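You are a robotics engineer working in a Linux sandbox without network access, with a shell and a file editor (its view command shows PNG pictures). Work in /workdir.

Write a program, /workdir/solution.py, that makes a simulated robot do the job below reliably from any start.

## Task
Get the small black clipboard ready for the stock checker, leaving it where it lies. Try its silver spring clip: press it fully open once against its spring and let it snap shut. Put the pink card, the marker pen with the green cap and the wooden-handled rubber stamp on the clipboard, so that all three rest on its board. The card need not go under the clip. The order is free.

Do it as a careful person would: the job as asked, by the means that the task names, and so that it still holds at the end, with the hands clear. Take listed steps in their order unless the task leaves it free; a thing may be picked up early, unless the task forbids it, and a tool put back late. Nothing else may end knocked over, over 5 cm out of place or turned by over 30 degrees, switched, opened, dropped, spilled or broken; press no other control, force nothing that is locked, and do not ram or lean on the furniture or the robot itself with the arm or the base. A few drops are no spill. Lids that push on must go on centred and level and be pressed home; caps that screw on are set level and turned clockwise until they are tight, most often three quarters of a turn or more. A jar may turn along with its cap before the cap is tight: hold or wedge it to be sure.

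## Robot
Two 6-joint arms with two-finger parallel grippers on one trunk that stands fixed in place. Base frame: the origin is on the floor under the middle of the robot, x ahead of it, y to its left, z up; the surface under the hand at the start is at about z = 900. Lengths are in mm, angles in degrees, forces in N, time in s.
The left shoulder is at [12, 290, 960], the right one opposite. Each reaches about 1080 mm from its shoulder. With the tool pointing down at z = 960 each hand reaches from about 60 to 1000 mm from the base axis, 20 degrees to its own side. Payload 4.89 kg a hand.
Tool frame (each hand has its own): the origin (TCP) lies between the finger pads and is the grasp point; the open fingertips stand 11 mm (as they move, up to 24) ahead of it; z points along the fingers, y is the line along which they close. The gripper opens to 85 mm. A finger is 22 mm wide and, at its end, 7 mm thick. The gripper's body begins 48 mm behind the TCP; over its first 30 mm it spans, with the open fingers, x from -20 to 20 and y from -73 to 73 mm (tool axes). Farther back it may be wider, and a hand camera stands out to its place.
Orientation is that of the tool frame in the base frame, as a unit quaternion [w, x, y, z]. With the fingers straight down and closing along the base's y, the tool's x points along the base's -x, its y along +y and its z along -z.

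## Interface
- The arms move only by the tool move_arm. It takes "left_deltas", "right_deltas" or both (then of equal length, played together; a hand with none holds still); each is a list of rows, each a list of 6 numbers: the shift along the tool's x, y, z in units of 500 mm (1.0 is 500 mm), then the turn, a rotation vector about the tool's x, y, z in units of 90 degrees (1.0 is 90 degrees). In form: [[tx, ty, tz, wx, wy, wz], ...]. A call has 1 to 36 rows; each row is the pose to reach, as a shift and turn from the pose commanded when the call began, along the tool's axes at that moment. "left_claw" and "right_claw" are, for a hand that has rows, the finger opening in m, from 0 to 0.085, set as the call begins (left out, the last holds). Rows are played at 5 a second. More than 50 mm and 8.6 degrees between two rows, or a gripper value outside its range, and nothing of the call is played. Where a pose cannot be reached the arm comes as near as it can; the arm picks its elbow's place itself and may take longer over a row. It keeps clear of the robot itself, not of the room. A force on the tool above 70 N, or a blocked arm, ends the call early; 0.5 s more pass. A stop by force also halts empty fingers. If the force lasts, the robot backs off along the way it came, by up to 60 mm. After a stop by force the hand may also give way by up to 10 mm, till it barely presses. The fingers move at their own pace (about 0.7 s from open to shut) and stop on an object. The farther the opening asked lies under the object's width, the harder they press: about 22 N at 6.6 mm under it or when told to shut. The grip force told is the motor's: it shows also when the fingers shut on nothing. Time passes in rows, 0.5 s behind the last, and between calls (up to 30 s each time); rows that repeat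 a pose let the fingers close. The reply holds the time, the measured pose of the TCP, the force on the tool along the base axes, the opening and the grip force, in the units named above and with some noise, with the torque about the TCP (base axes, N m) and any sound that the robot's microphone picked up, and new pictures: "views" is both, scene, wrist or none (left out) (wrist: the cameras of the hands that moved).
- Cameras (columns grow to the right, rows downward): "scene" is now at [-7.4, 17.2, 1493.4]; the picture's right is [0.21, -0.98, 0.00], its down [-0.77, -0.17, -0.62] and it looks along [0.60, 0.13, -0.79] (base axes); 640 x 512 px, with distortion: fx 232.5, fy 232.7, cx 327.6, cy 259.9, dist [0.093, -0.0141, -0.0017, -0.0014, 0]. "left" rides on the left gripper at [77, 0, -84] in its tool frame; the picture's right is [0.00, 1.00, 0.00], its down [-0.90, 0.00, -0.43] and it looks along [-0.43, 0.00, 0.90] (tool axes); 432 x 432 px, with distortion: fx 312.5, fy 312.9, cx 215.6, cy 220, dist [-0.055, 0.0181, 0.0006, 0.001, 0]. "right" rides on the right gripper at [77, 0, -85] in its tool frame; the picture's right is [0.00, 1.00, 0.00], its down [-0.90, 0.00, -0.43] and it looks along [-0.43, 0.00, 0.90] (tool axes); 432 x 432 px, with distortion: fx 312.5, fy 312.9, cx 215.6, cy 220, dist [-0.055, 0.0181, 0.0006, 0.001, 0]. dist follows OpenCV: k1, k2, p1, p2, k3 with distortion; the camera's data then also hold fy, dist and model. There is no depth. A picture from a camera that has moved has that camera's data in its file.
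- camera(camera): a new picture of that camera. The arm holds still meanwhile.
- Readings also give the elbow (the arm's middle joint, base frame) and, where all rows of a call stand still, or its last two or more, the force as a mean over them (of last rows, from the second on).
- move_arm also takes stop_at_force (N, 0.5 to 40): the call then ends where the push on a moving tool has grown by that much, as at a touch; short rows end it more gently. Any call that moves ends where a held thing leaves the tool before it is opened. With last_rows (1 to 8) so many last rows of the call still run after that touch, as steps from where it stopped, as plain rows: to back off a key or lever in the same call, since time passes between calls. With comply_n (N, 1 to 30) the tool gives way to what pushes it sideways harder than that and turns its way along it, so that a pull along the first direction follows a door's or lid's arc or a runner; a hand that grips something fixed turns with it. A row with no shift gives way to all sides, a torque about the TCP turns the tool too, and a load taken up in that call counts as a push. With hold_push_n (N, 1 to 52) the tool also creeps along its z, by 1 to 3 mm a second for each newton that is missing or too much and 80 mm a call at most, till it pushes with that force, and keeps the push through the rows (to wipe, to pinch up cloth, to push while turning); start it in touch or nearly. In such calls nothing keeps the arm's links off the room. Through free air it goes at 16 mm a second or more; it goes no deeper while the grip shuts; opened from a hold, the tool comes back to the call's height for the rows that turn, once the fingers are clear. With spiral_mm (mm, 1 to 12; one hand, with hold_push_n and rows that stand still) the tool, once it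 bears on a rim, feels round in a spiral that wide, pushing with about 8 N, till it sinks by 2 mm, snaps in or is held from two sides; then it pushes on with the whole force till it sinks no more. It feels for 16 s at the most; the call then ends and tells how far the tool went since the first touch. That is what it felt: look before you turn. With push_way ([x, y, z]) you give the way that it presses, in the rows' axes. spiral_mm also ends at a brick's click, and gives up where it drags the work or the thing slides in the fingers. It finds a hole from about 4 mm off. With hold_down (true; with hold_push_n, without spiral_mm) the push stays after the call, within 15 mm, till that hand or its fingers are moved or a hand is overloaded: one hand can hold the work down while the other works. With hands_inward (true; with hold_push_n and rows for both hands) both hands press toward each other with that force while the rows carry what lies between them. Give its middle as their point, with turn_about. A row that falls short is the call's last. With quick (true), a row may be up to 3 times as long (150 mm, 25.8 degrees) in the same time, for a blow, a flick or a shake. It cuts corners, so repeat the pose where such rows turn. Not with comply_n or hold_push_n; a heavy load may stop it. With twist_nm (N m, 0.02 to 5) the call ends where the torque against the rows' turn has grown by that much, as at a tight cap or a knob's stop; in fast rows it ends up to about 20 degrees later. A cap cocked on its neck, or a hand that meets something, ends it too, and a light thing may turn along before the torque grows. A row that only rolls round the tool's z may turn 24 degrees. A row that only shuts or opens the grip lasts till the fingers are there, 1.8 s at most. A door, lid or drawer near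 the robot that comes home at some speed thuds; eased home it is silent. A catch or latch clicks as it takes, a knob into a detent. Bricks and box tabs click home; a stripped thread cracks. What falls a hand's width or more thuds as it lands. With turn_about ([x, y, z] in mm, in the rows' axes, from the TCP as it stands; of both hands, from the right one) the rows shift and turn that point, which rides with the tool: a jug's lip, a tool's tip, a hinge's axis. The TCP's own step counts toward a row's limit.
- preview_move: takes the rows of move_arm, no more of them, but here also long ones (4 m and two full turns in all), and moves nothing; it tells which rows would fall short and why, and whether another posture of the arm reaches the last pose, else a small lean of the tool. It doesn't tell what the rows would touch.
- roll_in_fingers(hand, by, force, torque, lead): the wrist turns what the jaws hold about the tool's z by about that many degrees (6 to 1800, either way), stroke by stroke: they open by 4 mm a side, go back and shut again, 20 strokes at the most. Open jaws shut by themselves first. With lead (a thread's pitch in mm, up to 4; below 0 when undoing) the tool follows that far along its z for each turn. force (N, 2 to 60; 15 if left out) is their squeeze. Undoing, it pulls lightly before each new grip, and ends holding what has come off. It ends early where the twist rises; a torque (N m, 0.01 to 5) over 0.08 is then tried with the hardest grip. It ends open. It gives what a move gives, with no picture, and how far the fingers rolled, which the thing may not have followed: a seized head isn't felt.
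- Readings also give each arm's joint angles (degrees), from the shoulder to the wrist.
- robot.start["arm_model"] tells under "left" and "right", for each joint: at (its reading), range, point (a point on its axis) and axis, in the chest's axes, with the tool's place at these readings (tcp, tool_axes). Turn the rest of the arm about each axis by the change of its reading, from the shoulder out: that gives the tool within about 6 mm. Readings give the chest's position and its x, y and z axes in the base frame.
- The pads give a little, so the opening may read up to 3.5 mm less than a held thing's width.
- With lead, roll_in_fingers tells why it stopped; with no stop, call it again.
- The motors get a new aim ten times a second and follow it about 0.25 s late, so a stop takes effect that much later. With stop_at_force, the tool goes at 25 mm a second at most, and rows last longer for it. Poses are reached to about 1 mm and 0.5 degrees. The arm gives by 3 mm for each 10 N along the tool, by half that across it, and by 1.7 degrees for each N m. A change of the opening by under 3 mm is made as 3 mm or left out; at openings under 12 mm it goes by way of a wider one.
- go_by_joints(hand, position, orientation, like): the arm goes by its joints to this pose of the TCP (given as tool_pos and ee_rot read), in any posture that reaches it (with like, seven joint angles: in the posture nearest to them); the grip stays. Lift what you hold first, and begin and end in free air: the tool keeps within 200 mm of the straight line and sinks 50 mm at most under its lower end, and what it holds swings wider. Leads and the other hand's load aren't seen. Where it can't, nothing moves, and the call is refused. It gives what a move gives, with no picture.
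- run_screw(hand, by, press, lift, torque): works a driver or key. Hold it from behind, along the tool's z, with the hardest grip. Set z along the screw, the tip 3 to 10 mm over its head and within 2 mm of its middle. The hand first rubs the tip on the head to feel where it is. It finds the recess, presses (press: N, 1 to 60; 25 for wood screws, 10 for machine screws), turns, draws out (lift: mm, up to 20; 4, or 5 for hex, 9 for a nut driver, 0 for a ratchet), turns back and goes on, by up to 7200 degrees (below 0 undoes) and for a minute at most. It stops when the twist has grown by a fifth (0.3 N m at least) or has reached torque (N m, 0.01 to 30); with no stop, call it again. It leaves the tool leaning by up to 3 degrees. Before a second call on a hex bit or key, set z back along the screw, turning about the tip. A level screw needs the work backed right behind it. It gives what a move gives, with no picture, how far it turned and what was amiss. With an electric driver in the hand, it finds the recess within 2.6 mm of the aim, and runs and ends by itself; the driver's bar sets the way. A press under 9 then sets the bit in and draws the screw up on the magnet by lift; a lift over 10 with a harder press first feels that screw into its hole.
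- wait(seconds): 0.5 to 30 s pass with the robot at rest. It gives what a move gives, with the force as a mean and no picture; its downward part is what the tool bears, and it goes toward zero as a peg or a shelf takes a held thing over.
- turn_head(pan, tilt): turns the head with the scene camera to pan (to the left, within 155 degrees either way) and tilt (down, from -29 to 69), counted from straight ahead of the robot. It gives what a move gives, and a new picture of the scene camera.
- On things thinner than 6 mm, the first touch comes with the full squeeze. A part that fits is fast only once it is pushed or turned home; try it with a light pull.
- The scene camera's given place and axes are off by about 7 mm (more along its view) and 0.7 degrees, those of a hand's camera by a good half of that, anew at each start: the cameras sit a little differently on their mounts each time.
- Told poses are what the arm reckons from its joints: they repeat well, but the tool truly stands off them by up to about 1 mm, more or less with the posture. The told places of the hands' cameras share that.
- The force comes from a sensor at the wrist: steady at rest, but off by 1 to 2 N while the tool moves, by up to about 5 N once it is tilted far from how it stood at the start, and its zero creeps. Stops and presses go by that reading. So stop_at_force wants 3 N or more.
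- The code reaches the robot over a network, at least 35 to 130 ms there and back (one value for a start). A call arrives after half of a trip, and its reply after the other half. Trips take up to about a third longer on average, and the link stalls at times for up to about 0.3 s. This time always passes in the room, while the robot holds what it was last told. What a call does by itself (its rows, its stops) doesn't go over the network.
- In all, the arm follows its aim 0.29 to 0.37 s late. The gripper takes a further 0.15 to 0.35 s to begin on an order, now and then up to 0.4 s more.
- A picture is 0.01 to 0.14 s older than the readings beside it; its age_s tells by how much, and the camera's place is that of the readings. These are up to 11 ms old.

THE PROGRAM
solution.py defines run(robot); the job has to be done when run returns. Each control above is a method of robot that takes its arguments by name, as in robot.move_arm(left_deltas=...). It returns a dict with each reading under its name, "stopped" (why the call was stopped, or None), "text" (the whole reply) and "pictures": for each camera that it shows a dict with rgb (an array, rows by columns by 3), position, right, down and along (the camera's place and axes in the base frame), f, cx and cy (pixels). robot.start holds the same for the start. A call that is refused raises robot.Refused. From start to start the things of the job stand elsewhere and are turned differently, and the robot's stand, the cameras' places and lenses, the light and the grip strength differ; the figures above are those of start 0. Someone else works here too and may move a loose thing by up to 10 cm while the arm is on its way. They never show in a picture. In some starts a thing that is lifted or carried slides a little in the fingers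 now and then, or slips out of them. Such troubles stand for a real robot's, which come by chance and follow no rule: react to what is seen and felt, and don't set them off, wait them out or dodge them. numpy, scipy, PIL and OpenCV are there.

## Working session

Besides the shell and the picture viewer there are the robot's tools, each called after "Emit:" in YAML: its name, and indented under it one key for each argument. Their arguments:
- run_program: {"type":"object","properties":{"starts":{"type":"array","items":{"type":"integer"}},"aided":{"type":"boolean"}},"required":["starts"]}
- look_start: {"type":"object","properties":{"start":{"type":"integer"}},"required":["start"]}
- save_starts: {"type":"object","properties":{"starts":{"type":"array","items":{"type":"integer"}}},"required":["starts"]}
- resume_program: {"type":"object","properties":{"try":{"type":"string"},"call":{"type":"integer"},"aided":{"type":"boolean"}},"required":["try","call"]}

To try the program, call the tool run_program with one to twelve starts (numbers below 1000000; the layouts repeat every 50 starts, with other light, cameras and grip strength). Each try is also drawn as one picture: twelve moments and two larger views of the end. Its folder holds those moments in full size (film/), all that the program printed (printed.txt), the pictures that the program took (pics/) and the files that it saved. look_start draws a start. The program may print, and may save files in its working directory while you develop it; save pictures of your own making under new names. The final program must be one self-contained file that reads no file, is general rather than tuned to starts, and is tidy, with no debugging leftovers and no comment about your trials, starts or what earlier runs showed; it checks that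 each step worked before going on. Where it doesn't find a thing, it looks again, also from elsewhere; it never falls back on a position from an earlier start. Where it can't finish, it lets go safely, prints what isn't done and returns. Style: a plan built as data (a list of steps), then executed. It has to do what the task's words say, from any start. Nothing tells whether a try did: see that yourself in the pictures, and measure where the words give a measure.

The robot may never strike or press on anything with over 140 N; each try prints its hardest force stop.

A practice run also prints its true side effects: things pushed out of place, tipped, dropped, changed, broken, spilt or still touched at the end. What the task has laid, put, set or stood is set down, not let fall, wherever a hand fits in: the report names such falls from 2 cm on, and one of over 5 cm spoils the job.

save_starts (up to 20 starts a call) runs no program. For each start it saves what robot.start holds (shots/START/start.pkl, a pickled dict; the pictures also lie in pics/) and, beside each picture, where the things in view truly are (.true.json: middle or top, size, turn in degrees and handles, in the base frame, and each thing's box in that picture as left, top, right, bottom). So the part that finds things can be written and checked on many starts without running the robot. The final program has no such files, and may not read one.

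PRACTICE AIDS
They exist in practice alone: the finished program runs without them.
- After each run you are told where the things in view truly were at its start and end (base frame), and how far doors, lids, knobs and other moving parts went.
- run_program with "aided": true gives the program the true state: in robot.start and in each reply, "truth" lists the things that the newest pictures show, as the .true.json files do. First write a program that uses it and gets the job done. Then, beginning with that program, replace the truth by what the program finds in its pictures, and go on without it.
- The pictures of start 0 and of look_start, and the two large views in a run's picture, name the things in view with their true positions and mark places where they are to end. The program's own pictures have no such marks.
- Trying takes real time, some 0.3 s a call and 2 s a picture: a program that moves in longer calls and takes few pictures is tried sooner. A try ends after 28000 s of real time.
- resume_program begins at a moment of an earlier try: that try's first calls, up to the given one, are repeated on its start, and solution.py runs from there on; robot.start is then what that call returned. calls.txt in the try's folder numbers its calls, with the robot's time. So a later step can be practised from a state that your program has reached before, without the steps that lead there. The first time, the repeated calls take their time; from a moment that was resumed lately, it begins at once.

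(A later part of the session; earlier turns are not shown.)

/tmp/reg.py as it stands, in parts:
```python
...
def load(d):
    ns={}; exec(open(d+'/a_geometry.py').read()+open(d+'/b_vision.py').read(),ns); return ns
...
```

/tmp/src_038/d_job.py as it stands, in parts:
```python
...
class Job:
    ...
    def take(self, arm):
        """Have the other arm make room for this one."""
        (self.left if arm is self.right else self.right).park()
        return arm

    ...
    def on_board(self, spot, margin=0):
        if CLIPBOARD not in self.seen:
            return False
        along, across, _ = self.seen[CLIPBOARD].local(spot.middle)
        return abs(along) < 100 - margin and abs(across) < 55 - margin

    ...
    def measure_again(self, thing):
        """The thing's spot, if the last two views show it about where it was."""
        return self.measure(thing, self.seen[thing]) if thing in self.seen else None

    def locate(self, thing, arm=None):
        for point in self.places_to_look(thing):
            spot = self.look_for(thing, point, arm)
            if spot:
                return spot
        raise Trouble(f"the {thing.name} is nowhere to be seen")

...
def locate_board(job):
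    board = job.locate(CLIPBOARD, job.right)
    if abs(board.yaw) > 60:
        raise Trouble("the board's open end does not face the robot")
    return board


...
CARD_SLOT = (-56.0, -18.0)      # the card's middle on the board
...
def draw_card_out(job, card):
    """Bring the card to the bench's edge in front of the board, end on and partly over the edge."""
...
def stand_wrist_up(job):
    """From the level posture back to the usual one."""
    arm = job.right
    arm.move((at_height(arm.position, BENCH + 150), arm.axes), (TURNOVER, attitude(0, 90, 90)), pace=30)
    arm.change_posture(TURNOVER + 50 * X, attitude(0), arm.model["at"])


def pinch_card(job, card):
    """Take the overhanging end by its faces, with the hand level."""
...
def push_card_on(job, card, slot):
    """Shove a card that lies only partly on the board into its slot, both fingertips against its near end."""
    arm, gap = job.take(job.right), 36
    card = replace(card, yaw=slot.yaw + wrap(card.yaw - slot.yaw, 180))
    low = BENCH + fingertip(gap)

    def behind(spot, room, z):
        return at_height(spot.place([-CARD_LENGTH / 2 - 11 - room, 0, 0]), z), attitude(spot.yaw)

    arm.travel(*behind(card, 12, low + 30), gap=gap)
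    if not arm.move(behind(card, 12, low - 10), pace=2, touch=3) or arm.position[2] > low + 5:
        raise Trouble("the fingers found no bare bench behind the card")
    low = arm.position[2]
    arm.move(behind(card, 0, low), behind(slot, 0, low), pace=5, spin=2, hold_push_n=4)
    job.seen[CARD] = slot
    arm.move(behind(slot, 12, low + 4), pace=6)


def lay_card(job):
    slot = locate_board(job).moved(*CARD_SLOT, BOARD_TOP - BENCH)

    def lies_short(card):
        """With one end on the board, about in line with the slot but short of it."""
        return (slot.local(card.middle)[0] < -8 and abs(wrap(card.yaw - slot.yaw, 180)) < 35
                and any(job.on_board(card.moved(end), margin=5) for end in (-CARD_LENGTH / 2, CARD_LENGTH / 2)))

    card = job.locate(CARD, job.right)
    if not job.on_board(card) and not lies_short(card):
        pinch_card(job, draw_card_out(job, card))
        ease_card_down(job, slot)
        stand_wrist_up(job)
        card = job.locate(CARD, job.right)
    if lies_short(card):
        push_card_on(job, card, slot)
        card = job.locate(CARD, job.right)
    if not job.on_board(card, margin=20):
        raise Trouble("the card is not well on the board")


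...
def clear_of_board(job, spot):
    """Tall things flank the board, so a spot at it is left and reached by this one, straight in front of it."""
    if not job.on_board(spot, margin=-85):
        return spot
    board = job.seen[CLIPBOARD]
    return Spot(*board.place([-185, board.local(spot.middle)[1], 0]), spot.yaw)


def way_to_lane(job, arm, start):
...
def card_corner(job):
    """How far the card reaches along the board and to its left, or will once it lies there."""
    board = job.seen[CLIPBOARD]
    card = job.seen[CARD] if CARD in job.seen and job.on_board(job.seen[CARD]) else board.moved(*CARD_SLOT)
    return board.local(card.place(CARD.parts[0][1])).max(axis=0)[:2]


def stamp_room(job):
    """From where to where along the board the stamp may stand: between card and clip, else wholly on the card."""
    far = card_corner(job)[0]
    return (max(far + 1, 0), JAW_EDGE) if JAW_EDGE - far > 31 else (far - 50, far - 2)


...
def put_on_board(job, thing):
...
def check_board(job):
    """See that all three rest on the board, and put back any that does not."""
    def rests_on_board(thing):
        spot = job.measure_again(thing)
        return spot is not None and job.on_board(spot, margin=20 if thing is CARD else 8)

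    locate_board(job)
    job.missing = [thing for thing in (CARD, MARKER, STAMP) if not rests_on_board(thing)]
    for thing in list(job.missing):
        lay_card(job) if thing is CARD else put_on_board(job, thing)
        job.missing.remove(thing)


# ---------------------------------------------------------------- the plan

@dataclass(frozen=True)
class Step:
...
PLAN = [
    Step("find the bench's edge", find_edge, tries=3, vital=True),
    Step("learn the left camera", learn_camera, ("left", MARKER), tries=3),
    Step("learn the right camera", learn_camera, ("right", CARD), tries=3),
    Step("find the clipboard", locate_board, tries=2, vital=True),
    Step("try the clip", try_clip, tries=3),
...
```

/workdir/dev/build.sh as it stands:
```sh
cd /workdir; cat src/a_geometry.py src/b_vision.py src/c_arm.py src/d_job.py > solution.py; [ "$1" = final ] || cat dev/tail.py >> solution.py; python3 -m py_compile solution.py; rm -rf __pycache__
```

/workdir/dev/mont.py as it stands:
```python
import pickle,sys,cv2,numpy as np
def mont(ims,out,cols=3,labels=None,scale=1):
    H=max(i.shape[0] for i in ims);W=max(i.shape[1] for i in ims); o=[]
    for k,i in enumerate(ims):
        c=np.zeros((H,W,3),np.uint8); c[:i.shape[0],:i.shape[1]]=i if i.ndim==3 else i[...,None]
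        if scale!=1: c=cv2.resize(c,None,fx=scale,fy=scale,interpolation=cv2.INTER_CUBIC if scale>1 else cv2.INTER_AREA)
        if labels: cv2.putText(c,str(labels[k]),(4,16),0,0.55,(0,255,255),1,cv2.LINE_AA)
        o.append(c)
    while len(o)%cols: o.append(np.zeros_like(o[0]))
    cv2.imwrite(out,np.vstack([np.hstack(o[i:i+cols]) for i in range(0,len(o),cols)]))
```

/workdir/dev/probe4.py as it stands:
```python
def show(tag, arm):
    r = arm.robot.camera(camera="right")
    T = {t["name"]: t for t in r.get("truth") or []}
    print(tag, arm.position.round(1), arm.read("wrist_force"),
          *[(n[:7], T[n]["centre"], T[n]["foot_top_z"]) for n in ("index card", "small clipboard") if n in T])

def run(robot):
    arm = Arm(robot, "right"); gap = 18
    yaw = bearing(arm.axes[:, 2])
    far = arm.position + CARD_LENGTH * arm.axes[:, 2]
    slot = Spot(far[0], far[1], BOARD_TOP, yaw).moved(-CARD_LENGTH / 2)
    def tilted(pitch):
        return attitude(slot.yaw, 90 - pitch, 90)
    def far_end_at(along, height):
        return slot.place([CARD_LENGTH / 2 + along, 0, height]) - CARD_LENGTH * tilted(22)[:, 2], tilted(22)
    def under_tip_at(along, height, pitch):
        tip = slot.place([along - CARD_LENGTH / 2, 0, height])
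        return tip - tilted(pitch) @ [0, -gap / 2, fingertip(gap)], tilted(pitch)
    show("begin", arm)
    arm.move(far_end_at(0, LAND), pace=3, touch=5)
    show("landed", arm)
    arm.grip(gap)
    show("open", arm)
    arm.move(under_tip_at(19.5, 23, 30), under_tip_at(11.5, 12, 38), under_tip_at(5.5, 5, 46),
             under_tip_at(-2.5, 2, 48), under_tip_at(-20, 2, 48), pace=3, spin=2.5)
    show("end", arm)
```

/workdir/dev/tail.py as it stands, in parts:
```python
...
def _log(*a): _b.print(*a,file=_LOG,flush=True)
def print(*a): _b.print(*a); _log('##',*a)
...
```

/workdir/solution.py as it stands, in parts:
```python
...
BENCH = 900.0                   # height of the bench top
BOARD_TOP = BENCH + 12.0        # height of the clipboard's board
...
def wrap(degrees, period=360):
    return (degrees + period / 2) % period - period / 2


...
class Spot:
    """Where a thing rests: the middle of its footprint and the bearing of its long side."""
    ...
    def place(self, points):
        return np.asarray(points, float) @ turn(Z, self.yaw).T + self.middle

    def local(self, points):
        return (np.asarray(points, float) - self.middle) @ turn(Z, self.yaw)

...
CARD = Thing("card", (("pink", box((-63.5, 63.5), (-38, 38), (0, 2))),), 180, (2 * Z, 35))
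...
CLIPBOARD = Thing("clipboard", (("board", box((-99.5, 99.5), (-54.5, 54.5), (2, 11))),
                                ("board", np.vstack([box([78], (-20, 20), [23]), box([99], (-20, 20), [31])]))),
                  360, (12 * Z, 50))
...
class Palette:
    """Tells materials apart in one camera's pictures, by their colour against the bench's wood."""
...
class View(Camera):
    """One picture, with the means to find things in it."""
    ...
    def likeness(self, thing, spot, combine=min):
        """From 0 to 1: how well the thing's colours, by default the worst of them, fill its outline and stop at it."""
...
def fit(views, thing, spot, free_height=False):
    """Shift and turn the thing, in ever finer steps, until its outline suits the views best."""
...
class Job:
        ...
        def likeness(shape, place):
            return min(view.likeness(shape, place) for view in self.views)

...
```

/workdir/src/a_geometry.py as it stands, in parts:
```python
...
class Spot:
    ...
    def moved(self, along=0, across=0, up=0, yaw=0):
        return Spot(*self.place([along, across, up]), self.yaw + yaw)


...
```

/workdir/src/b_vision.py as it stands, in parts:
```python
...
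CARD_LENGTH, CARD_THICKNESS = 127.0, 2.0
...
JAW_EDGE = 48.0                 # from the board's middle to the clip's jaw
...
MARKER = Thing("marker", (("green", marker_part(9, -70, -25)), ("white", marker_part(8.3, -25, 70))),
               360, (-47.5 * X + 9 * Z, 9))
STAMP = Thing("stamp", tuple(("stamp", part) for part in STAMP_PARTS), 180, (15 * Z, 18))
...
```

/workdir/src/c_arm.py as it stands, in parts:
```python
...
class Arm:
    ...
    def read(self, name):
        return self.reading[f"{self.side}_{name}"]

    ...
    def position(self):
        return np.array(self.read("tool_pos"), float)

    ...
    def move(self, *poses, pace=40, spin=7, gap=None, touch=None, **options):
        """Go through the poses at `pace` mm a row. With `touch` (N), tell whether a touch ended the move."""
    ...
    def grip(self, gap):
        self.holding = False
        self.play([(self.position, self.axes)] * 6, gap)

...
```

```bash
cd /workdir && python3 - <<'EOF'
s=open('dev/probe4.py').read()
s=s[:s.index('    show("begin", arm)')]+'''    base = slot
    arm.move(far_end_at(0, 1.8), pace=3, touch=5)
    arm.grip(gap)
    show("open", arm)
    for aside in (0, 0, 0, 3, 6, 6, 9):
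        slot = base.moved(0, aside)
        arm.move(under_tip_at(21, 30, 28), pace=2, spin=2.5)
        show(f"up {aside}", arm)
        arm.move(under_tip_at(19.5, 23, 30), under_tip_at(12.5, 12, 38), under_tip_at(11, 6, 44), pace=3, spin=2.5)
        show(f"down {aside}", arm)
'''
s=s.replace('arm.position.round(1), arm.read("wrist_force"),','').replace('(n[:7], T[n]["centre"], T[n]["foot_top_z"])','(T[n]["centre"], T[n]["yaw"], T[n]["foot_top_z"])')
open('dev/probe5.py','w').write(s)
EOF
cat src/a_geometry.py src/b_vision.py src/c_arm.py dev/probe5.py > solution.py; python3 -m py_compile solution.py; rm -rf __pycache__
```

```text
(no output)
```

Emit:
resume_program:
  try: "042_start49"
  call: 86
  aided: true

```text
start 49: the program ran to its end; ended at 204 s after 31 calls; force stops 0; side effects: none; picture: runs/052_start49/film.png
truly, at the start (base frame, mm): small clipboard clip middle [909.0, -291.0, 920.0], turned to -0.0 degrees (shut 0.0, open 25.0); index card middle [627.0, -135.0, 901.0], turned 11.0 degrees; small clipboard middle [835.0, -275.0, 909.0], turned -102.0 degrees; marker pen middle [680.0, 227.0, 908.0], turned 0.0 degrees; rubber stamp middle [981.0, 253.0, 939.0], turned -4.0 degrees; sachet middle [614.0, 86.0, 908.0]; white label roll middle [793.0, -419.0, 958.0], turned -90.0 degrees; white label roll middle [757.0, -503.0, 958.0], turned -90.0 degrees; low open carton middle [780.0, -462.0, 952.0], turned -107.0 degrees; marker cap middle [680.0, 172.0, 910.0], turned 0.0 degrees; sachet middle [644.0, -24.0, 908.0]; label roll middle [738.0, 10.0, 937.0], turned -80.0 degrees; label roll middle [815.0, -155.0, 929.0], turned -70.0 degrees; handwritten note middle [605.0, -665.0, 900.0], its own corners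 [[569.0, -591.0, 901.0], [542.0, -718.0, 900.0], [640.0, -739.0, 900.0], [667.0, -612.0, 900.0]], 100% lying open
truly, at the end (base frame, mm): small clipboard clip middle [908.0, -291.0, 920.0], turned to -0.0 degrees (shut 0.0, open 25.0); index card middle [787.0, -285.0, 913.0], turned -12.0 degrees; small clipboard middle [834.0, -275.0, 909.0], turned -102.0 degrees; marker pen middle [680.0, 227.0, 908.0], turned 0.0 degrees; rubber stamp middle [981.0, 253.0, 939.0], turned -4.0 degrees; label roll middle [815.0, -155.0, 929.0], turned -70.0 degrees; white label roll middle [793.0, -419.0, 958.0], turned -90.0 degrees; low open carton middle [780.0, -462.0, 952.0], turned -107.0 degrees; label roll middle [828.0, -45.0, 929.0], turned -20.0 degrees; white label roll middle [757.0, -503.0, 958.0], turned -90.0 degrees; sachet middle [644.0, -24.0, 908.0]; label roll middle [738.0, 10.0, 937.0], turned -80.0 degrees; wad of clear bags middle [940.0, -47.0, 963.0]; sachet middle [614.0, 86.0, 908.0]; marker cap middle [552.0, 700.0, 910.0], turned -90.0 degrees; small open carton middle [1065.0, -365.0, 950.0], turned -99.0 degrees
truly, parts that move: small clipboard clip turns from 0 (shut) to 25 (open) degrees: -0 at the start, -0 to -0 on the way, -0 at the end
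open ([779.0, -284.0, 932.0], -12.0, [910.0, 954.0]) ([834.0, -275.0, 909.0], -102.0, [900.0, 919.0])
up 0 ([777.0, -284.0, 931.0], -12.0, [910.0, 951.0]) ([834.0, -275.0, 909.0], -102.0, [900.0, 919.0])
down 0 ([778.0, -283.0, 918.0], -12.0, [911.0, 925.0]) ([834.0, -275.0, 909.0], -102.0, [900.0, 919.0])
up 0 ([787.0, -286.0, 928.0], -12.0, [910.0, 947.0]) ([834.0, -275.0, 909.0], -102.0, [900.0, 919.0])
down 0 ([787.0, -285.0, 913.0], -12.0, [912.0, 914.0]) ([834.0, -275.0, 909.0], -102.0, [900.0, 919.0])
up 0 ([787.0, -285.0, 913.0], -12.0, [912.0, 914.0]) ([834.0, -275.0, 909.0], -102.0, [900.0, 919.0])
down 0 ([787.0, -285.0, 913.0], -12.0, [912.0, 914.0]) ([834.0, -275.0, 909.0], -102.0, [900.0, 919.0])
up 3 ([787.0, -285.0, 913.0], -12.0, [912.0, 914.0]) ([834.0, -275.0, 909.0], -102.0, [900.0, 919.0])
down 3 ([787.0, -285.0, 913.0], -12.0, [912.0, 914.0]) ([834.0, -275.0, 909.0], -102.0, [900.0, 919.0])
up 6 ([787.0, -285.0, 913.0], -12.0, [912.0, 914.0]) ([834.0, -275.0, 909.0], -102.0, [900.0, 919.0])
down 6 ([787.0, -285.0, 913.0], -12.0, [912.0, 914.0]) ([834.0, -275.0, 909.0], -102.0, [900.0, 919.0])
up 6 ([787.0, -285.0, 913.0], -12.0, [912.0, 914.0]) ([834.0, -275.0, 909.0], -102.0, [900.0, 919.0])
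down 6 ([787.0, -285.0, 913.0], -12.0, [912.0, 914.0]) ([834.0, -275.0, 909.0], -102.0, [900.0, 919.0])
up 9 ([787.0, -285.0, 913.0], -12.0, [912.0, 914.0]) ([834.0, -275.0, 909.0], -102.0, [900.0, 919.0])
down 9 ([787.0, -285.0, 913.0], -12.0, [912.0, 914.0]) ([834.0, -275.0, 909.0], -102.0, [900.0, 919.0])
```

```bash
cd /workdir && sh dev/build.sh final && ls runs/042_start49/film && python3 - <<'EOF'
import cv2,glob,numpy as np
fs=sorted(glob.glob('runs/042_start49/film/*.png'))
ims=[]
for f in [fs[i] for i in (3,8,9,10,11)]:
    im=cv2.imread(f); c=cv2.resize(im[150:290,360:560],None,fx=3,fy=3,interpolation=cv2.INTER_CUBIC); cv2.putText(c,f[-12:],(5,20),0,0.7,(0,255,255),2); ims.append(c)
d=cv2.absdiff(cv2.imread(fs[3]),cv2.imread(fs[9]))[150:290,360:560]; d2=cv2.absdiff(cv2.imread(fs[9]),cv2.imread(fs[11]))[150:290,360:560]
up=lambda d:cv2.resize(np.clip(d.astype(int)*4,0,255).astype(np.uint8),None,fx=3,fy=3)
cv2.imwrite('view/a.png',np.vstack([np.hstack([ims[0],ims[4]]),np.hstack([up(d),up(d2)])]))
EOF
```

```text
00_0s.png
01_20s.png
02_37s.png
03_62s.png
04_87s.png
05_111s.png
06_140s.png
07_179s.png
08_224s.png
09_308s.png
10_384s.png
11_469s.png
```

View /workdir/view/a.png

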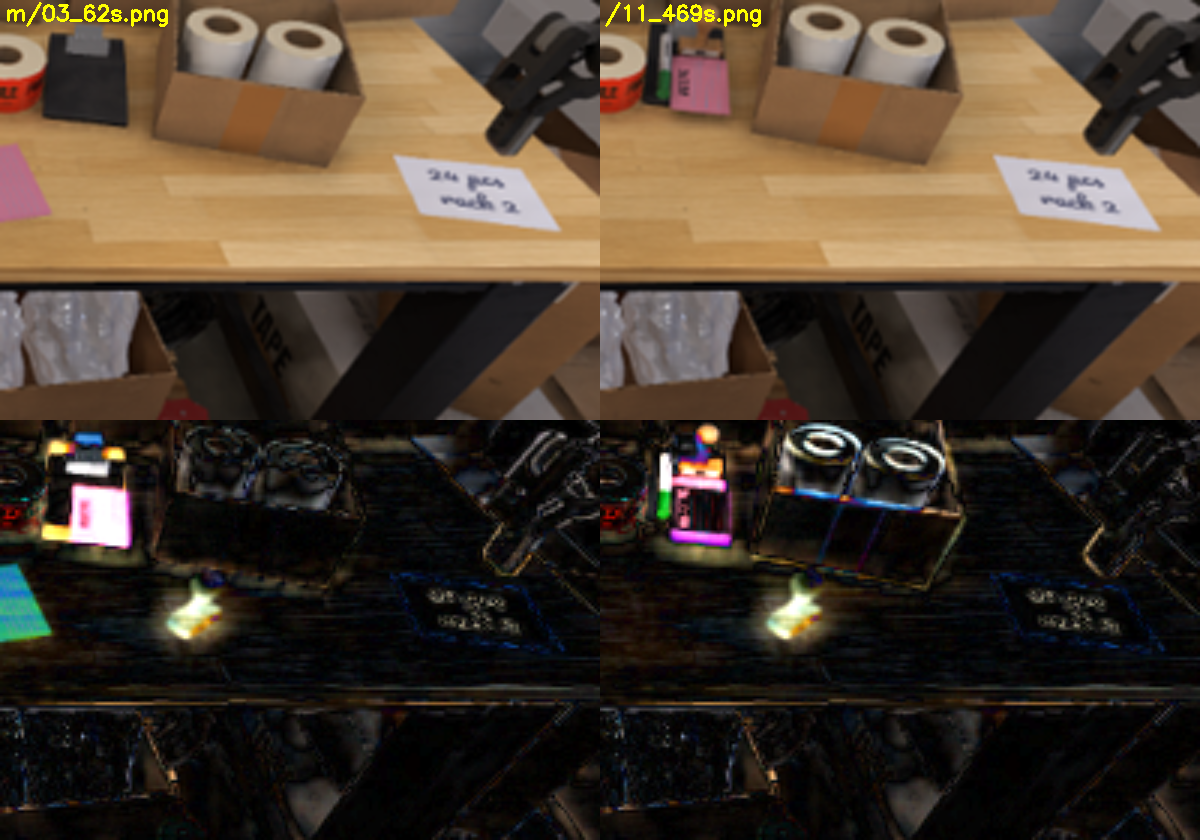

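```bash
cd /workdir && cat runs/042_start49/pics/258_right.json | head -c 600; python3 - <<'EOF'
import cv2,json,numpy as np
ims=[]
for n in ('121','219','258','269'):
    j=json.load(open(f'runs/042_start49/pics/{n}_right.json')); im=cv2.imread(f'runs/042_start49/pics/{n}_right.png')
    xs,ys=np.meshgrid(np.arange(900,640,-0.8),np.arange(-250,-450,-0.8),indexing='ij')
    P=np.stack([xs,ys,np.full_like(xs,1005.)],-1)-np.array(j['position'])
    c=P@np.array([j['right'],j['down'],j['along']]).T
    K=np.array([[j.get('f',j.get('fx')),0,j['cx']],[0,j['fy'],j['cy']],[0,0,1]])
    uv,_=cv2.projectPoints(c.reshape(-1,3),np.zeros(3),np.zeros(3),K,np.array(j['dist'],float))
    uv=uv.reshape(*xs.shape,2).astype(np.float32)
    o=cv2.remap(im,uv[...,0],uv[...,1],cv2.INTER_LINEAR)
    for k in range(0,325,25): cv2.line(o,(0,k),(250,k),(90,90,90),1); cv2.line(o,(k,0),(k,325),(90,90,90),1)
    cv2.putText(o,n,(5,20),0,0.7,(0,255,255),2); ims.append(o)
cv2.imwrite('view/a.png',np.hstack(ims))
EOF
```

```text
{"position": [647.2, -249.8, 1131.8], "right": [0.2427, 0.9701, -0.0044], "down": [0.7359, -0.1812, 0.6524], "along": [0.6321, -0.1616, -0.7579], "f": 312.5, "cx": 215.6, "cy": 220.0, "fy": 312.9, "dist": [-0.055, 0.0181, 0.0006, 0.001, 0], "model": "radial", "age_s": 0.047}
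```

View /workdir/view/a.png

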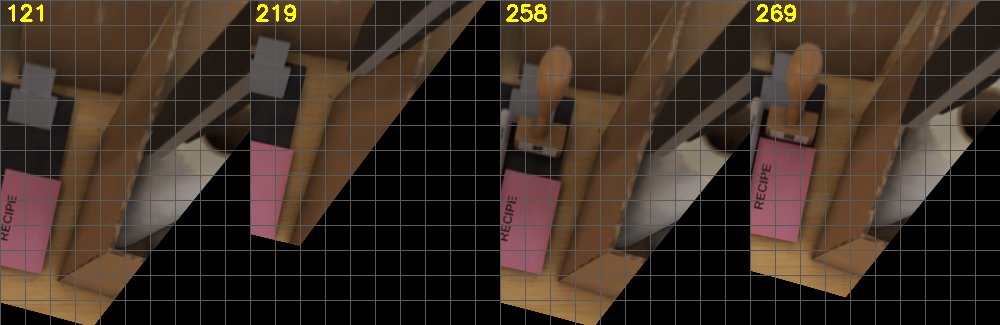

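```bash
cd /workdir && python3 - <<'EOF'
import sys,glob,os; sys.path.insert(0,'/workdir/dev')
from mont import *
def pics(r):
    d='/workdir/runs/'+r
    calls=[int(l.split()[0]) for l in open(d+'/calls.txt') if l.split()[-1] in('camera','turn_head')]
    fs=sorted(glob.glob(d+'/pics/*.png'),key=lambda f:int(os.path.basename(f).split('_')[0]))[3:]
    return [(c,f) for c,f in zip(calls,fs) if 'right' in f]
a=[p for p in pics('042_start44') if p[0]>124]; b=pics('042_start42')
print([c for c,f in a]); print([c for c,f in b[-24:]])
sel=[('44',p) for p in a[1:2]+a[7:19]]+[('42',p) for p in b[-22:-2:2]]
mont([cv2.imread(f) for _,(c,f) in sel],'/workdir/view/a.png',6,[f'{r}:{c}' for r,(c,f) in sel],0.5)
EOF
```

```text
[126, 128, 154, 156, 178, 180, 182, 184, 187, 189, 196, 198, 200, 202, 204, 207, 209, 218, 220, 222, 224, 226, 228, 231, 233, 242, 244, 246, 248]
[185, 187, 196, 198, 200, 202, 204, 206, 209, 211, 220, 222, 225, 227, 229, 231, 234, 236, 245, 247, 250, 252, 254, 256]
```

View /workdir/view/a.png

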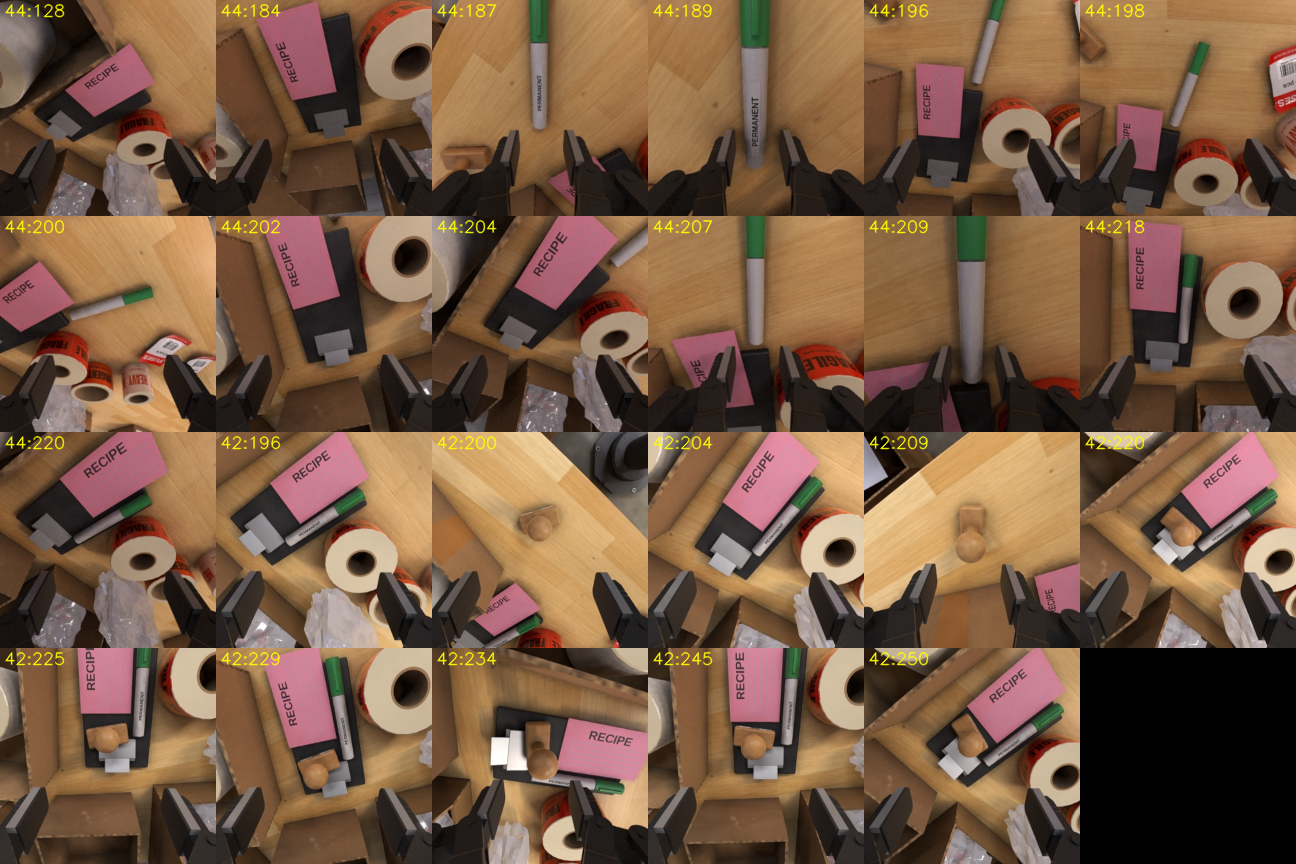

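```bash
cd /workdir && cat > dev/m44.py <<'EOF'
import sys,glob,os,json; sys.path.insert(0,'/workdir')
import numpy as np, cv2
sys.dont_write_bytecode=True
from solution import *
d='/workdir/runs/042_start44'
calls=[int(l.split()[0]) for l in open(d+'/calls.txt') if l.split()[-1] in('camera','turn_head')]
fs=dict(zip(calls,sorted(glob.glob(d+'/pics/*.png'),key=lambda f:int(os.path.basename(f).split('_')[0]))[3:]))
pal=Palette()
def view(c):
    j=json.load(open(fs[c][:-3]+'json')); j['rgb']=cv2.imread(fs[c])[...,::-1].copy(); return View(j,pal)
for pair in ((126,128),(182,184),(202,204),(218,220),(246,248)):
    v=[view(c) for c in pair]
    b=fit(v,CLIPBOARD,Spot(784,-225,BENCH,-12))
    best=max((fit(v,CARD,b.moved(a,-18,12)) for a in (-56,-72)),key=lambda s:v[0].likeness(CARD,s))
    print(pair,np.round([b.x,b.y,b.yaw],1),b.local(best.middle).round(1),round(best.yaw,1))
EOF
python3 dev/m44.py; sed -n 100,130p runs/042_start44/calls.txt | tr '\n' ';'
```

```text
(126, 128) [ 782.4 -223.1  -12. ] [-54.8 -18.   12. ] -12.0
(182, 184) [ 784.3 -223.7  -12.2] [-56.5 -18.   12. ] -11.8
(202, 204) [ 783.8 -223.4  -12.2] [-68.6 -16.9  12. ] -9.0
(218, 220) [ 783.3 -223.6  -11.8] [-71.3 -18.   12. ] -11.8
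(246, 248) [ 784.3 -223.8  -12.2] [-71.2 -18.   12. ] -11.5
100 172.5 s move_arm;101 172.5 s camera;102 174.9 s move_arm;103 177.2 s move_arm;104 178.5 s move_arm;105 183.0 s move_arm;106 184.8 s move_arm;107 186.7 s move_arm;108 188.5 s move_arm;109 188.6 s camera;110 191.1 s move_arm;111 191.2 s camera;112 193.9 s move_arm;113 199.0 s go_by_joints;114 201.9 s move_arm;115 205.2 s move_arm;116 207.6 s move_arm;117 209.1 s move_arm;118 214.4 s move_arm;119 215.9 s move_arm;120 218.3 s move_arm;121 223.4 s move_arm;122 225.1 s move_arm;123 228.2 s move_arm;124 233.3 s go_by_joints;125 235.8 s move_arm;126 236.1 s camera;127 238.7 s move_arm;128 238.7 s camera;129 241.7 s move_arm;130 242.9 s turn_head;
```

```bash
cd /workdir && cp -r src dev/src_042 && python3 - <<'EOF'
p='src/d_job.py'; s=open(p).read()
def rep(a,b):
    global s
    assert s.count(a)==1,a
    s=s.replace(a,b)
rep('''    """Shove a card that lies only partly on the board into its slot, both fingertips against its near end."""
    arm, gap = job.take(job.right), 36
''','''    """Shove a card that lies only partly on the board into its slot, both fingertips against its near end."""
    arm, gap = job.take(job.right), 36
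    inwards = 11                # off the card's middle, which keeps the knuckles clear of what flanks the board
''')
rep("spot.place([-CARD_LENGTH / 2 - 11 - room, 0, 0])","spot.place([-CARD_LENGTH / 2 - 11 - room, inwards, 0])")
rep('''def lay_card(job):
    slot = locate_board(job).moved(*CARD_SLOT, BOARD_TOP - BENCH)

    def lies_short(card):
        """With one end on the board, about in line with the slot but short of it."""
        return (slot.local(card.middle)[0] < -8 and abs(wrap(card.yaw - slot.yaw, 180)) < 35
                and any(job.on_board(card.moved(end), margin=5) for end in (-CARD_LENGTH / 2, CARD_LENGTH / 2)))

    card = job.locate(CARD, job.right)
    if not job.on_board(card) and not lies_short(card):
        pinch_card(job, draw_card_out(job, card))
        ease_card_down(job, slot)
        stand_wrist_up(job)
        card = job.locate(CARD, job.right)
    if lies_short(card):
        push_card_on(job, card, slot)
        card = job.locate(CARD, job.right)
    if not job.on_board(card, margin=20):
''','''def card_slot(job):
    return job.seen[CLIPBOARD].moved(*CARD_SLOT, BOARD_TOP - BENCH)


def lies_short(job, card):
    """With one end on the board, about in line with its slot but short of it."""
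    slot = card_slot(job)
    return (slot.local(card.middle)[0] < -8 and abs(wrap(card.yaw - slot.yaw, 180)) < 35
            and any(job.on_board(card.moved(end), margin=5) for end in (-CARD_LENGTH / 2, CARD_LENGTH / 2)))


def lay_card(job):
    def locate_both():
        locate_board(job)
        return job.locate(CARD, job.right)

    card = locate_both()
    if not job.on_board(card) and not lies_short(job, card):
        pinch_card(job, draw_card_out(job, card))
        ease_card_down(job, card_slot(job))
        stand_wrist_up(job)
        card = locate_both()
    if lies_short(job, card):
        push_card_on(job, card, card_slot(job))
        card = locate_both()
    if not job.on_board(card, margin=20):
''')
rep('''    board = job.seen[CLIPBOARD]
    card = job.seen[CARD] if CARD in job.seen and job.on_board(job.seen[CARD]) else board.moved(*CARD_SLOT)
    return board.local(card.place(CARD.parts[0][1])).max(axis=0)[:2]
''','''    card = job.seen[CARD] if CARD in job.seen and job.on_board(job.seen[CARD]) else card_slot(job)
    return job.seen[CLIPBOARD].local(card.place(CARD.parts[0][1])).max(axis=0)[:2]
''')
rep('''    far = card_corner(job)[0]
    return (max(far + 1, 0), JAW_EDGE) if JAW_EDGE - far > 31 else (far - 50, far - 2)
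''','''    far = max(card_corner(job)[0], CARD_SLOT[0] + CARD_LENGTH / 2)
    return (far + 1, JAW_EDGE) if JAW_EDGE - far > 31 else (far - 50, far - 2)
''')
rep('''    """See that all three rest on the board, and put back any that does not."""
    def rests_on_board(thing):
        spot = job.measure_again(thing)
        return spot is not None and job.on_board(spot, margin=20 if thing is CARD else 8)

    locate_board(job)
    job.missing = [thing for thing in (CARD, MARKER, STAMP) if not rests_on_board(thing)]
    for thing in list(job.missing):
        if thing is CARD:
            lay_card(job)
        else:
            put_on_board(job, thing)
        job.missing.remove(thing)
''','''    """See that all three rest on the board; put right any that does not, and then look once more."""
    def rests_on_board(thing):
        spot = job.measure_again(thing)
        if spot is None or thing is CARD and lies_short(job, spot):
            return False
        return job.on_board(spot, margin=20 if thing is CARD else 8)

    for _ in range(2):
        locate_board(job)
        job.missing = [thing for thing in (CARD, MARKER, STAMP) if not rests_on_board(thing)]
        if not job.missing:
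            return
        for thing in list(job.missing):
            if thing is CARD:
                lay_card(job)
            else:
                put_on_board(job, thing)
            job.missing.remove(thing)
''')
open(p,'w').write(s)
EOF
grep -n "JAW_EDGE =" src/b_vision.py; sh dev/build.sh && cat >> solution.py <<'EOF'

# TEST: leave the card short (or askew) so that the later checks have to push it home
_ease, _n = ease_card_down, [0]
_short = lies_short
def ease_card_down(job, slot):
    k = int(abs(job.robot.start["right_tool_pos"][0]) * 10) % 4
    along, yaw = [(-14, 0), (-22, 0), (-18, 4), (-20, -4)][k]
    _log("TEST short", along, yaw); _ease(job, slot.moved(along, 0, 0, yaw))
def lies_short(job, card):
    return _n[0] and _short(job, card)
_check = check_board
def _chk(job):
    _n[0] = 1; _check(job)
PLAN[-1] = Step("check the board", _chk, tries=3)
EOF
python3 -m py_compile solution.py; rm -rf __pycache__
```

```text
19:JAW_EDGE = 48.0                 # from the board's middle to the clip's jaw
```

Emit:
run_program:
  starts: [49,41,45,43,46]
  aided: true

```text
start 49: the program ran to its end; ended at 606 s after 307 calls; force stops 0; side effects: none; picture: runs/053_start49/film.png
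truly, at the start (base frame, mm): small clipboard clip middle [909.0, -291.0, 920.0], turned to -0.0 degrees (shut 0.0, open 25.0); index card middle [627.0, -135.0, 901.0], turned 11.0 degrees; small clipboard middle [835.0, -275.0, 909.0], turned -102.0 degrees; marker pen middle [680.0, 227.0, 908.0], turned 0.0 degrees; rubber stamp middle [981.0, 253.0, 939.0], turned -4.0 degrees; sachet middle [614.0, 86.0, 908.0]; white label roll middle [793.0, -419.0, 958.0], turned -90.0 degrees; white label roll middle [757.0, -503.0, 958.0], turned -90.0 degrees; low open carton middle [780.0, -462.0, 952.0], turned -107.0 degrees; marker cap middle [680.0, 172.0, 910.0], turned 0.0 degrees; sachet middle [644.0, -24.0, 908.0]; label roll middle [738.0, 10.0, 937.0], turned -80.0 degrees; label roll middle [815.0, -155.0, 929.0], turned -70.0 degrees; handwritten note middle [605.0, -665.0, 900.0], its own corners [[569.0, -591.0, 901.0], [542.0, -718.0, 900.0], [640.0, -739.0, 900.0], [667.0, -612.0, 900.0]], 100% lying open
truly, at the end (base frame, mm): small clipboard clip middle [908.0, -291.0, 920.0], turned to -0.0 degrees (shut 0.0, open 25.0); index card middle [773.0, -282.0, 913.0], turned -13.0 degrees; small clipboard middle [834.0, -275.0, 909.0], turned -102.0 degrees; marker pen middle [820.0, -239.0, 920.0], turned 79.0 degrees; rubber stamp middle [857.0, -300.0, 951.0], turned -102.0 degrees; marker cap middle [552.0, 700.0, 910.0], turned -90.0 degrees; handwritten note middle [605.0, -665.0, 900.0], its own corners [[569.0, -591.0, 901.0], [542.0, -718.0, 900.0], [640.0, -739.0, 900.0], [667.0, -612.0, 900.0]], 100% lying open; marker pen middle [607.0, 700.0, 908.0], turned -90.0 degrees; white label roll middle [757.0, -503.0, 958.0], turned -90.0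 degrees; low open carton middle [780.0, -462.0, 952.0], turned -107.0 degrees; white label roll middle [793.0, -419.0, 958.0], turned -90.0 degrees
truly, parts that move: small clipboard clip turns from 0 (shut) to 25 (open) degrees: -0 at the start, -0 to 25 on the way, -0 at the end; tape gun pressure roller turns from 0 (shut) to 360 (open) degrees: -0 at the start, -0 to -0 on the way, -0 at the end
bring the stamp over: it slipped out of the fingers
put the marker on the board: it slipped out of the fingers
put the stamp on the board: the stamp did not come to rest
The clipboard is ready.

start 41: the program ran to its end; ended at 540 s after 257 calls; force stops 0; side effects: none; picture: runs/053_start41/film.png
truly, at the start (base frame, mm): small clipboard clip middle [909.0, -291.0, 920.0], turned to -0.0 degrees (shut 0.0, open 25.0); index card middle [558.0, -390.0, 901.0], turned -73.0 degrees; small clipboard middle [835.0, -275.0, 909.0], turned -102.0 degrees; marker pen middle [680.0, 227.0, 908.0], turned 0.0 degrees; rubber stamp middle [892.0, 354.0, 939.0], turned -179.0 degrees; sachet middle [614.0, 86.0, 908.0]; sachet middle [644.0, -24.0, 908.0]; marker cap middle [680.0, 172.0, 910.0], turned 0.0 degrees; white label roll middle [793.0, -419.0, 958.0], turned -90.0 degrees; white label roll middle [757.0, -503.0, 958.0], turned -90.0 degrees; label roll middle [738.0, 10.0, 937.0], turned -80.0 degrees; low open carton middle [780.0, -462.0, 952.0], turned -107.0 degrees; label roll middle [815.0, -155.0, 929.0], turned -70.0 degrees
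truly, at the end (base frame, mm): small clipboard clip middle [907.0, -290.0, 920.0], turned to -0.0 degrees (shut 0.0, open 25.0); index card middle [773.0, -281.0, 913.0], turned -13.0 degrees; small clipboard middle [834.0, -275.0, 909.0], turned -102.0 degrees; marker pen middle [820.0, -239.0, 920.0], turned -103.0 degrees; rubber stamp middle [856.0, -298.0, 951.0], turned 77.0 degrees; marker cap middle [552.0, 700.0, 910.0], turned -90.0 degrees; handwritten note middle [605.0, -665.0, 900.0], its own corners [[570.0, -591.0, 901.0], [543.0, -718.0, 900.0], [640.0, -739.0, 900.0], [667.0, -612.0, 900.0]], 100% lying open; marker pen middle [607.0, 700.0, 908.0], turned -90.0 degrees; white label roll middle [757.0, -503.0, 958.0], turned -90.0 degrees; low open carton middle [780.0, -462.0, 952.0], turned -107.0 degrees; white label roll middle [793.0, -419.0, 958.0], turned -90.0 degrees
truly, parts that move: small clipboard clip turns from 0 (shut) to 25 (open) degrees: -0 at the start, -0 to 25 on the way, -0 at the end; tape gun pressure roller turns from 0 (shut) to 360 (open) degrees: -0 at the start, -0 to -0 on the way, -0 at the end; tape gun tape roll turns from 0 (shut) to 360 (open) degrees: 0.1 at the start, 0.1 to 0.1 on the way, 0.1 at the end
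The clipboard is ready.

start 45: the program ran to its end; ended at 505 s after 254 calls; force stops 0; side effects: none; picture: runs/053_start45/film.png
truly, at the start (base frame, mm): small clipboard clip middle [859.0, -241.0, 920.0], turned to -0.0 degrees (shut 0.0, open 25.0); index card middle [539.0, -120.0, 901.0], turned -4.0 degrees; small clipboard middle [785.0, -225.0, 909.0], turned -102.0 degrees; marker pen middle [630.0, 277.0, 908.0], turned 0.0 degrees; rubber stamp middle [992.0, 319.0, 939.0], turned -57.0 degrees; white label roll middle [743.0, -369.0, 958.0], turned -90.0 degrees; low open carton middle [730.0, -412.0, 952.0], turned -107.0 degrees; white label roll middle [707.0, -453.0, 958.0], turned -90.0 degrees; label roll middle [765.0, -105.0, 929.0], turned -70.0 degrees; sachet middle [564.0, 136.0, 908.0]; marker cap middle [630.0, 222.0, 910.0], turned 0.0 degrees; sachet middle [594.0, 26.0, 908.0]; label roll middle [688.0, 60.0, 937.0], turned -80.0 degrees; label roll middle [778.0, 5.0, 929.0], turned -20.0 degrees; handwritten note middle [555.0, -615.0, 900.0], its own corners [[519.0, -541.0, 901.0], [492.0, -668.0, 900.0], [590.0, -689.0, 900.0], [617.0, -562.0, 900.0]], 100% lying open; wad of clear bags middle [890.0, 3.0, 963.0]
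truly, at the end (base frame, mm): small clipboard clip middle [857.0, -240.0, 920.0], turned to -0.0 degrees (shut 0.0, open 25.0); index card middle [724.0, -229.0, 913.0], turned -13.0 degrees; small clipboard middle [783.0, -225.0, 909.0], turned -102.0 degrees; marker pen middle [771.0, -184.0, 920.0], turned -102.0 degrees; rubber stamp middle [806.0, -249.0, 951.0], turned -101.0 degrees; handwritten note middle [555.0, -615.0, 900.0], its own corners [[519.0, -541.0, 901.0], [492.0, -668.0, 900.0], [590.0, -689.0, 900.0], [617.0, -562.0, 900.0]], 100% lying open; white label roll middle [707.0, -453.0, 958.0], turned -90.0 degrees; marker cap middle [502.0, 750.0, 910.0], turned -90.0 degrees; marker pen middle [557.0, 750.0, 908.0], turned -90.0 degrees; low open carton middle [730.0, -412.0, 952.0], turned -107.0 degrees; white label roll middle [743.0, -369.0, 958.0], turned -90.0 degrees
truly, parts that move: small clipboard clip turns from 0 (shut) to 25 (open) degrees: -0 at the start, -0 to 25 on the way, -0 at the end; tape gun pressure roller turns from 0 (shut) to 360 (open) degrees: -0 at the start, -0 to -0 on the way, -0 at the end; tape gun tape roll turns from 0 (shut) to 360 (open) degrees: 0.1 at the start, 0.1 to 0.1 on the way, 0.1 at the end
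The clipboard is ready.

start 43: the program ran to its end; ended at 562 s after 284 calls; force stops 0; side effects: none; picture: runs/053_start43/film.png
truly, at the start (base frame, mm): small clipboard clip middle [909.0, -191.0, 920.0], turned to -0.0 degrees (shut 0.0, open 25.0); index card middle [611.0, -41.0, 901.0], turned 38.0 degrees; small clipboard middle [835.0, -175.0, 909.0], turned -102.0 degrees; marker pen middle [680.0, 327.0, 908.0], turned 0.0 degrees; rubber stamp middle [750.0, 450.0, 939.0], turned -40.0 degrees; sachet middle [614.0, 186.0, 908.0]; handwritten note middle [605.0, -565.0, 900.0], its own corners [[570.0, -491.0, 901.0], [543.0, -618.0, 900.0], [640.0, -639.0, 900.0], [667.0, -512.0, 900.0]], 100% lying open; marker cap middle [680.0, 272.0, 910.0], turned 0.0 degrees; sachet middle [644.0, 76.0, 908.0]; label roll middle [738.0, 110.0, 937.0], turned -80.0 degrees; label roll middle [828.0, 55.0, 929.0], turned -20.0 degrees
truly, at the end (base frame, mm): small clipboard clip middle [908.0, -191.0, 920.0], turned to -0.0 degrees (shut 0.0, open 25.0); index card middle [775.0, -181.0, 913.0], turned -12.0 degrees; small clipboard middle [834.0, -175.0, 909.0], turned -102.0 degrees; marker pen middle [819.0, -138.0, 920.0], turned -102.0 degrees; rubber stamp middle [859.0, -199.0, 951.0], turned -98.0 degrees; handwritten note middle [605.0, -565.0, 900.0], its own corners [[570.0, -491.0, 901.0], [543.0, -618.0, 900.0], [640.0, -639.0, 900.0], [667.0, -512.0, 900.0]], 100% lying open; white label roll middle [757.0, -403.0, 958.0], turned -90.0 degrees; marker cap middle [552.0, 800.0, 910.0], turned -90.0 degrees; sachet middle [614.0, 186.0, 908.0]
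truly, parts that move: small clipboard clip turns from 0 (shut) to 25 (open) degrees: -0 at the start, -0 to 25 on the way, -0 at the end; tape gun pressure roller turns from 0 (shut) to 360 (open) degrees: -0 at the start, -0 to -0 on the way, -0 at the end
bring the stamp over: it slipped out of the fingers
put the marker on the board: it slipped out of the fingers
The clipboard is ready.

start 46: the program ran to its end; ended at 508 s after 258 calls; force stops 0; side effects: none; picture: runs/053_start46/film.png
truly, at the start (base frame, mm): small clipboard clip middle [859.0, -291.0, 920.0], turned to -0.0 degrees (shut 0.0, open 25.0); index card middle [508.0, -387.0, 901.0], turned -180.0 degrees; small clipboard middle [785.0, -275.0, 909.0], turned -102.0 degrees; marker pen middle [630.0, 227.0, 908.0], turned 0.0 degrees; rubber stamp middle [949.0, 223.0, 939.0], turned 41.0 degrees; sachet middle [564.0, 86.0, 908.0]; marker cap middle [630.0, 172.0, 910.0], turned 0.0 degrees; label roll middle [688.0, 10.0, 937.0], turned -80.0 degrees; sachet middle [594.0, -24.0, 908.0]; white label roll middle [707.0, -503.0, 958.0], turned -90.0 degrees; white label roll middle [743.0, -419.0, 958.0], turned -90.0 degrees; low open carton middle [730.0, -462.0, 952.0], turned -107.0 degrees; label roll middle [778.0, -45.0, 929.0], turned -20.0 degrees; handwritten note middle [555.0, -665.0, 900.0], its own corners [[520.0, -591.0, 901.0], [493.0, -718.0, 900.0], [590.0, -739.0, 900.0], [617.0, -612.0, 900.0]], 100% lying open; label roll middle [765.0, -155.0, 929.0], turned -70.0 degrees
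truly, at the end (base frame, mm): small clipboard clip middle [858.0, -291.0, 920.0], turned to -0.0 degrees (shut 0.0, open 25.0); index card middle [724.0, -281.0, 913.0], turned 168.0 degrees; small clipboard middle [784.0, -275.0, 909.0], turned -102.0 degrees; marker pen middle [771.0, -238.0, 920.0], turned -102.0 degrees; rubber stamp middle [808.0, -300.0, 951.0], turned 77.0 degrees; marker cap middle [502.0, 700.0, 910.0], turned -90.0 degrees; handwritten note middle [555.0, -665.0, 900.0], its own corners [[520.0, -591.0, 901.0], [493.0, -718.0, 900.0], [590.0, -739.0, 900.0], [617.0, -612.0, 900.0]], 100% lying open; white label roll middle [707.0, -503.0, 958.0], turned -90.0 degrees; marker pen middle [557.0, 700.0, 908.0], turned -90.0 degrees; low open carton middle [730.0, -462.0, 952.0], turned -107.0 degrees; white label roll middle [743.0, -419.0, 958.0], turned -90.0 degrees
truly, parts that move: small clipboard clip turns from 0 (shut) to 25 (open) degrees: -0 at the start, -0 to 25 on the way, -0 at the end; tape gun pressure roller turns from 0 (shut) to 360 (open) degrees: -0 at the start, -0 to -0 on the way, -0 at the end
lay the card on the board: the card is no longer where it was
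The clipboard is ready.
```

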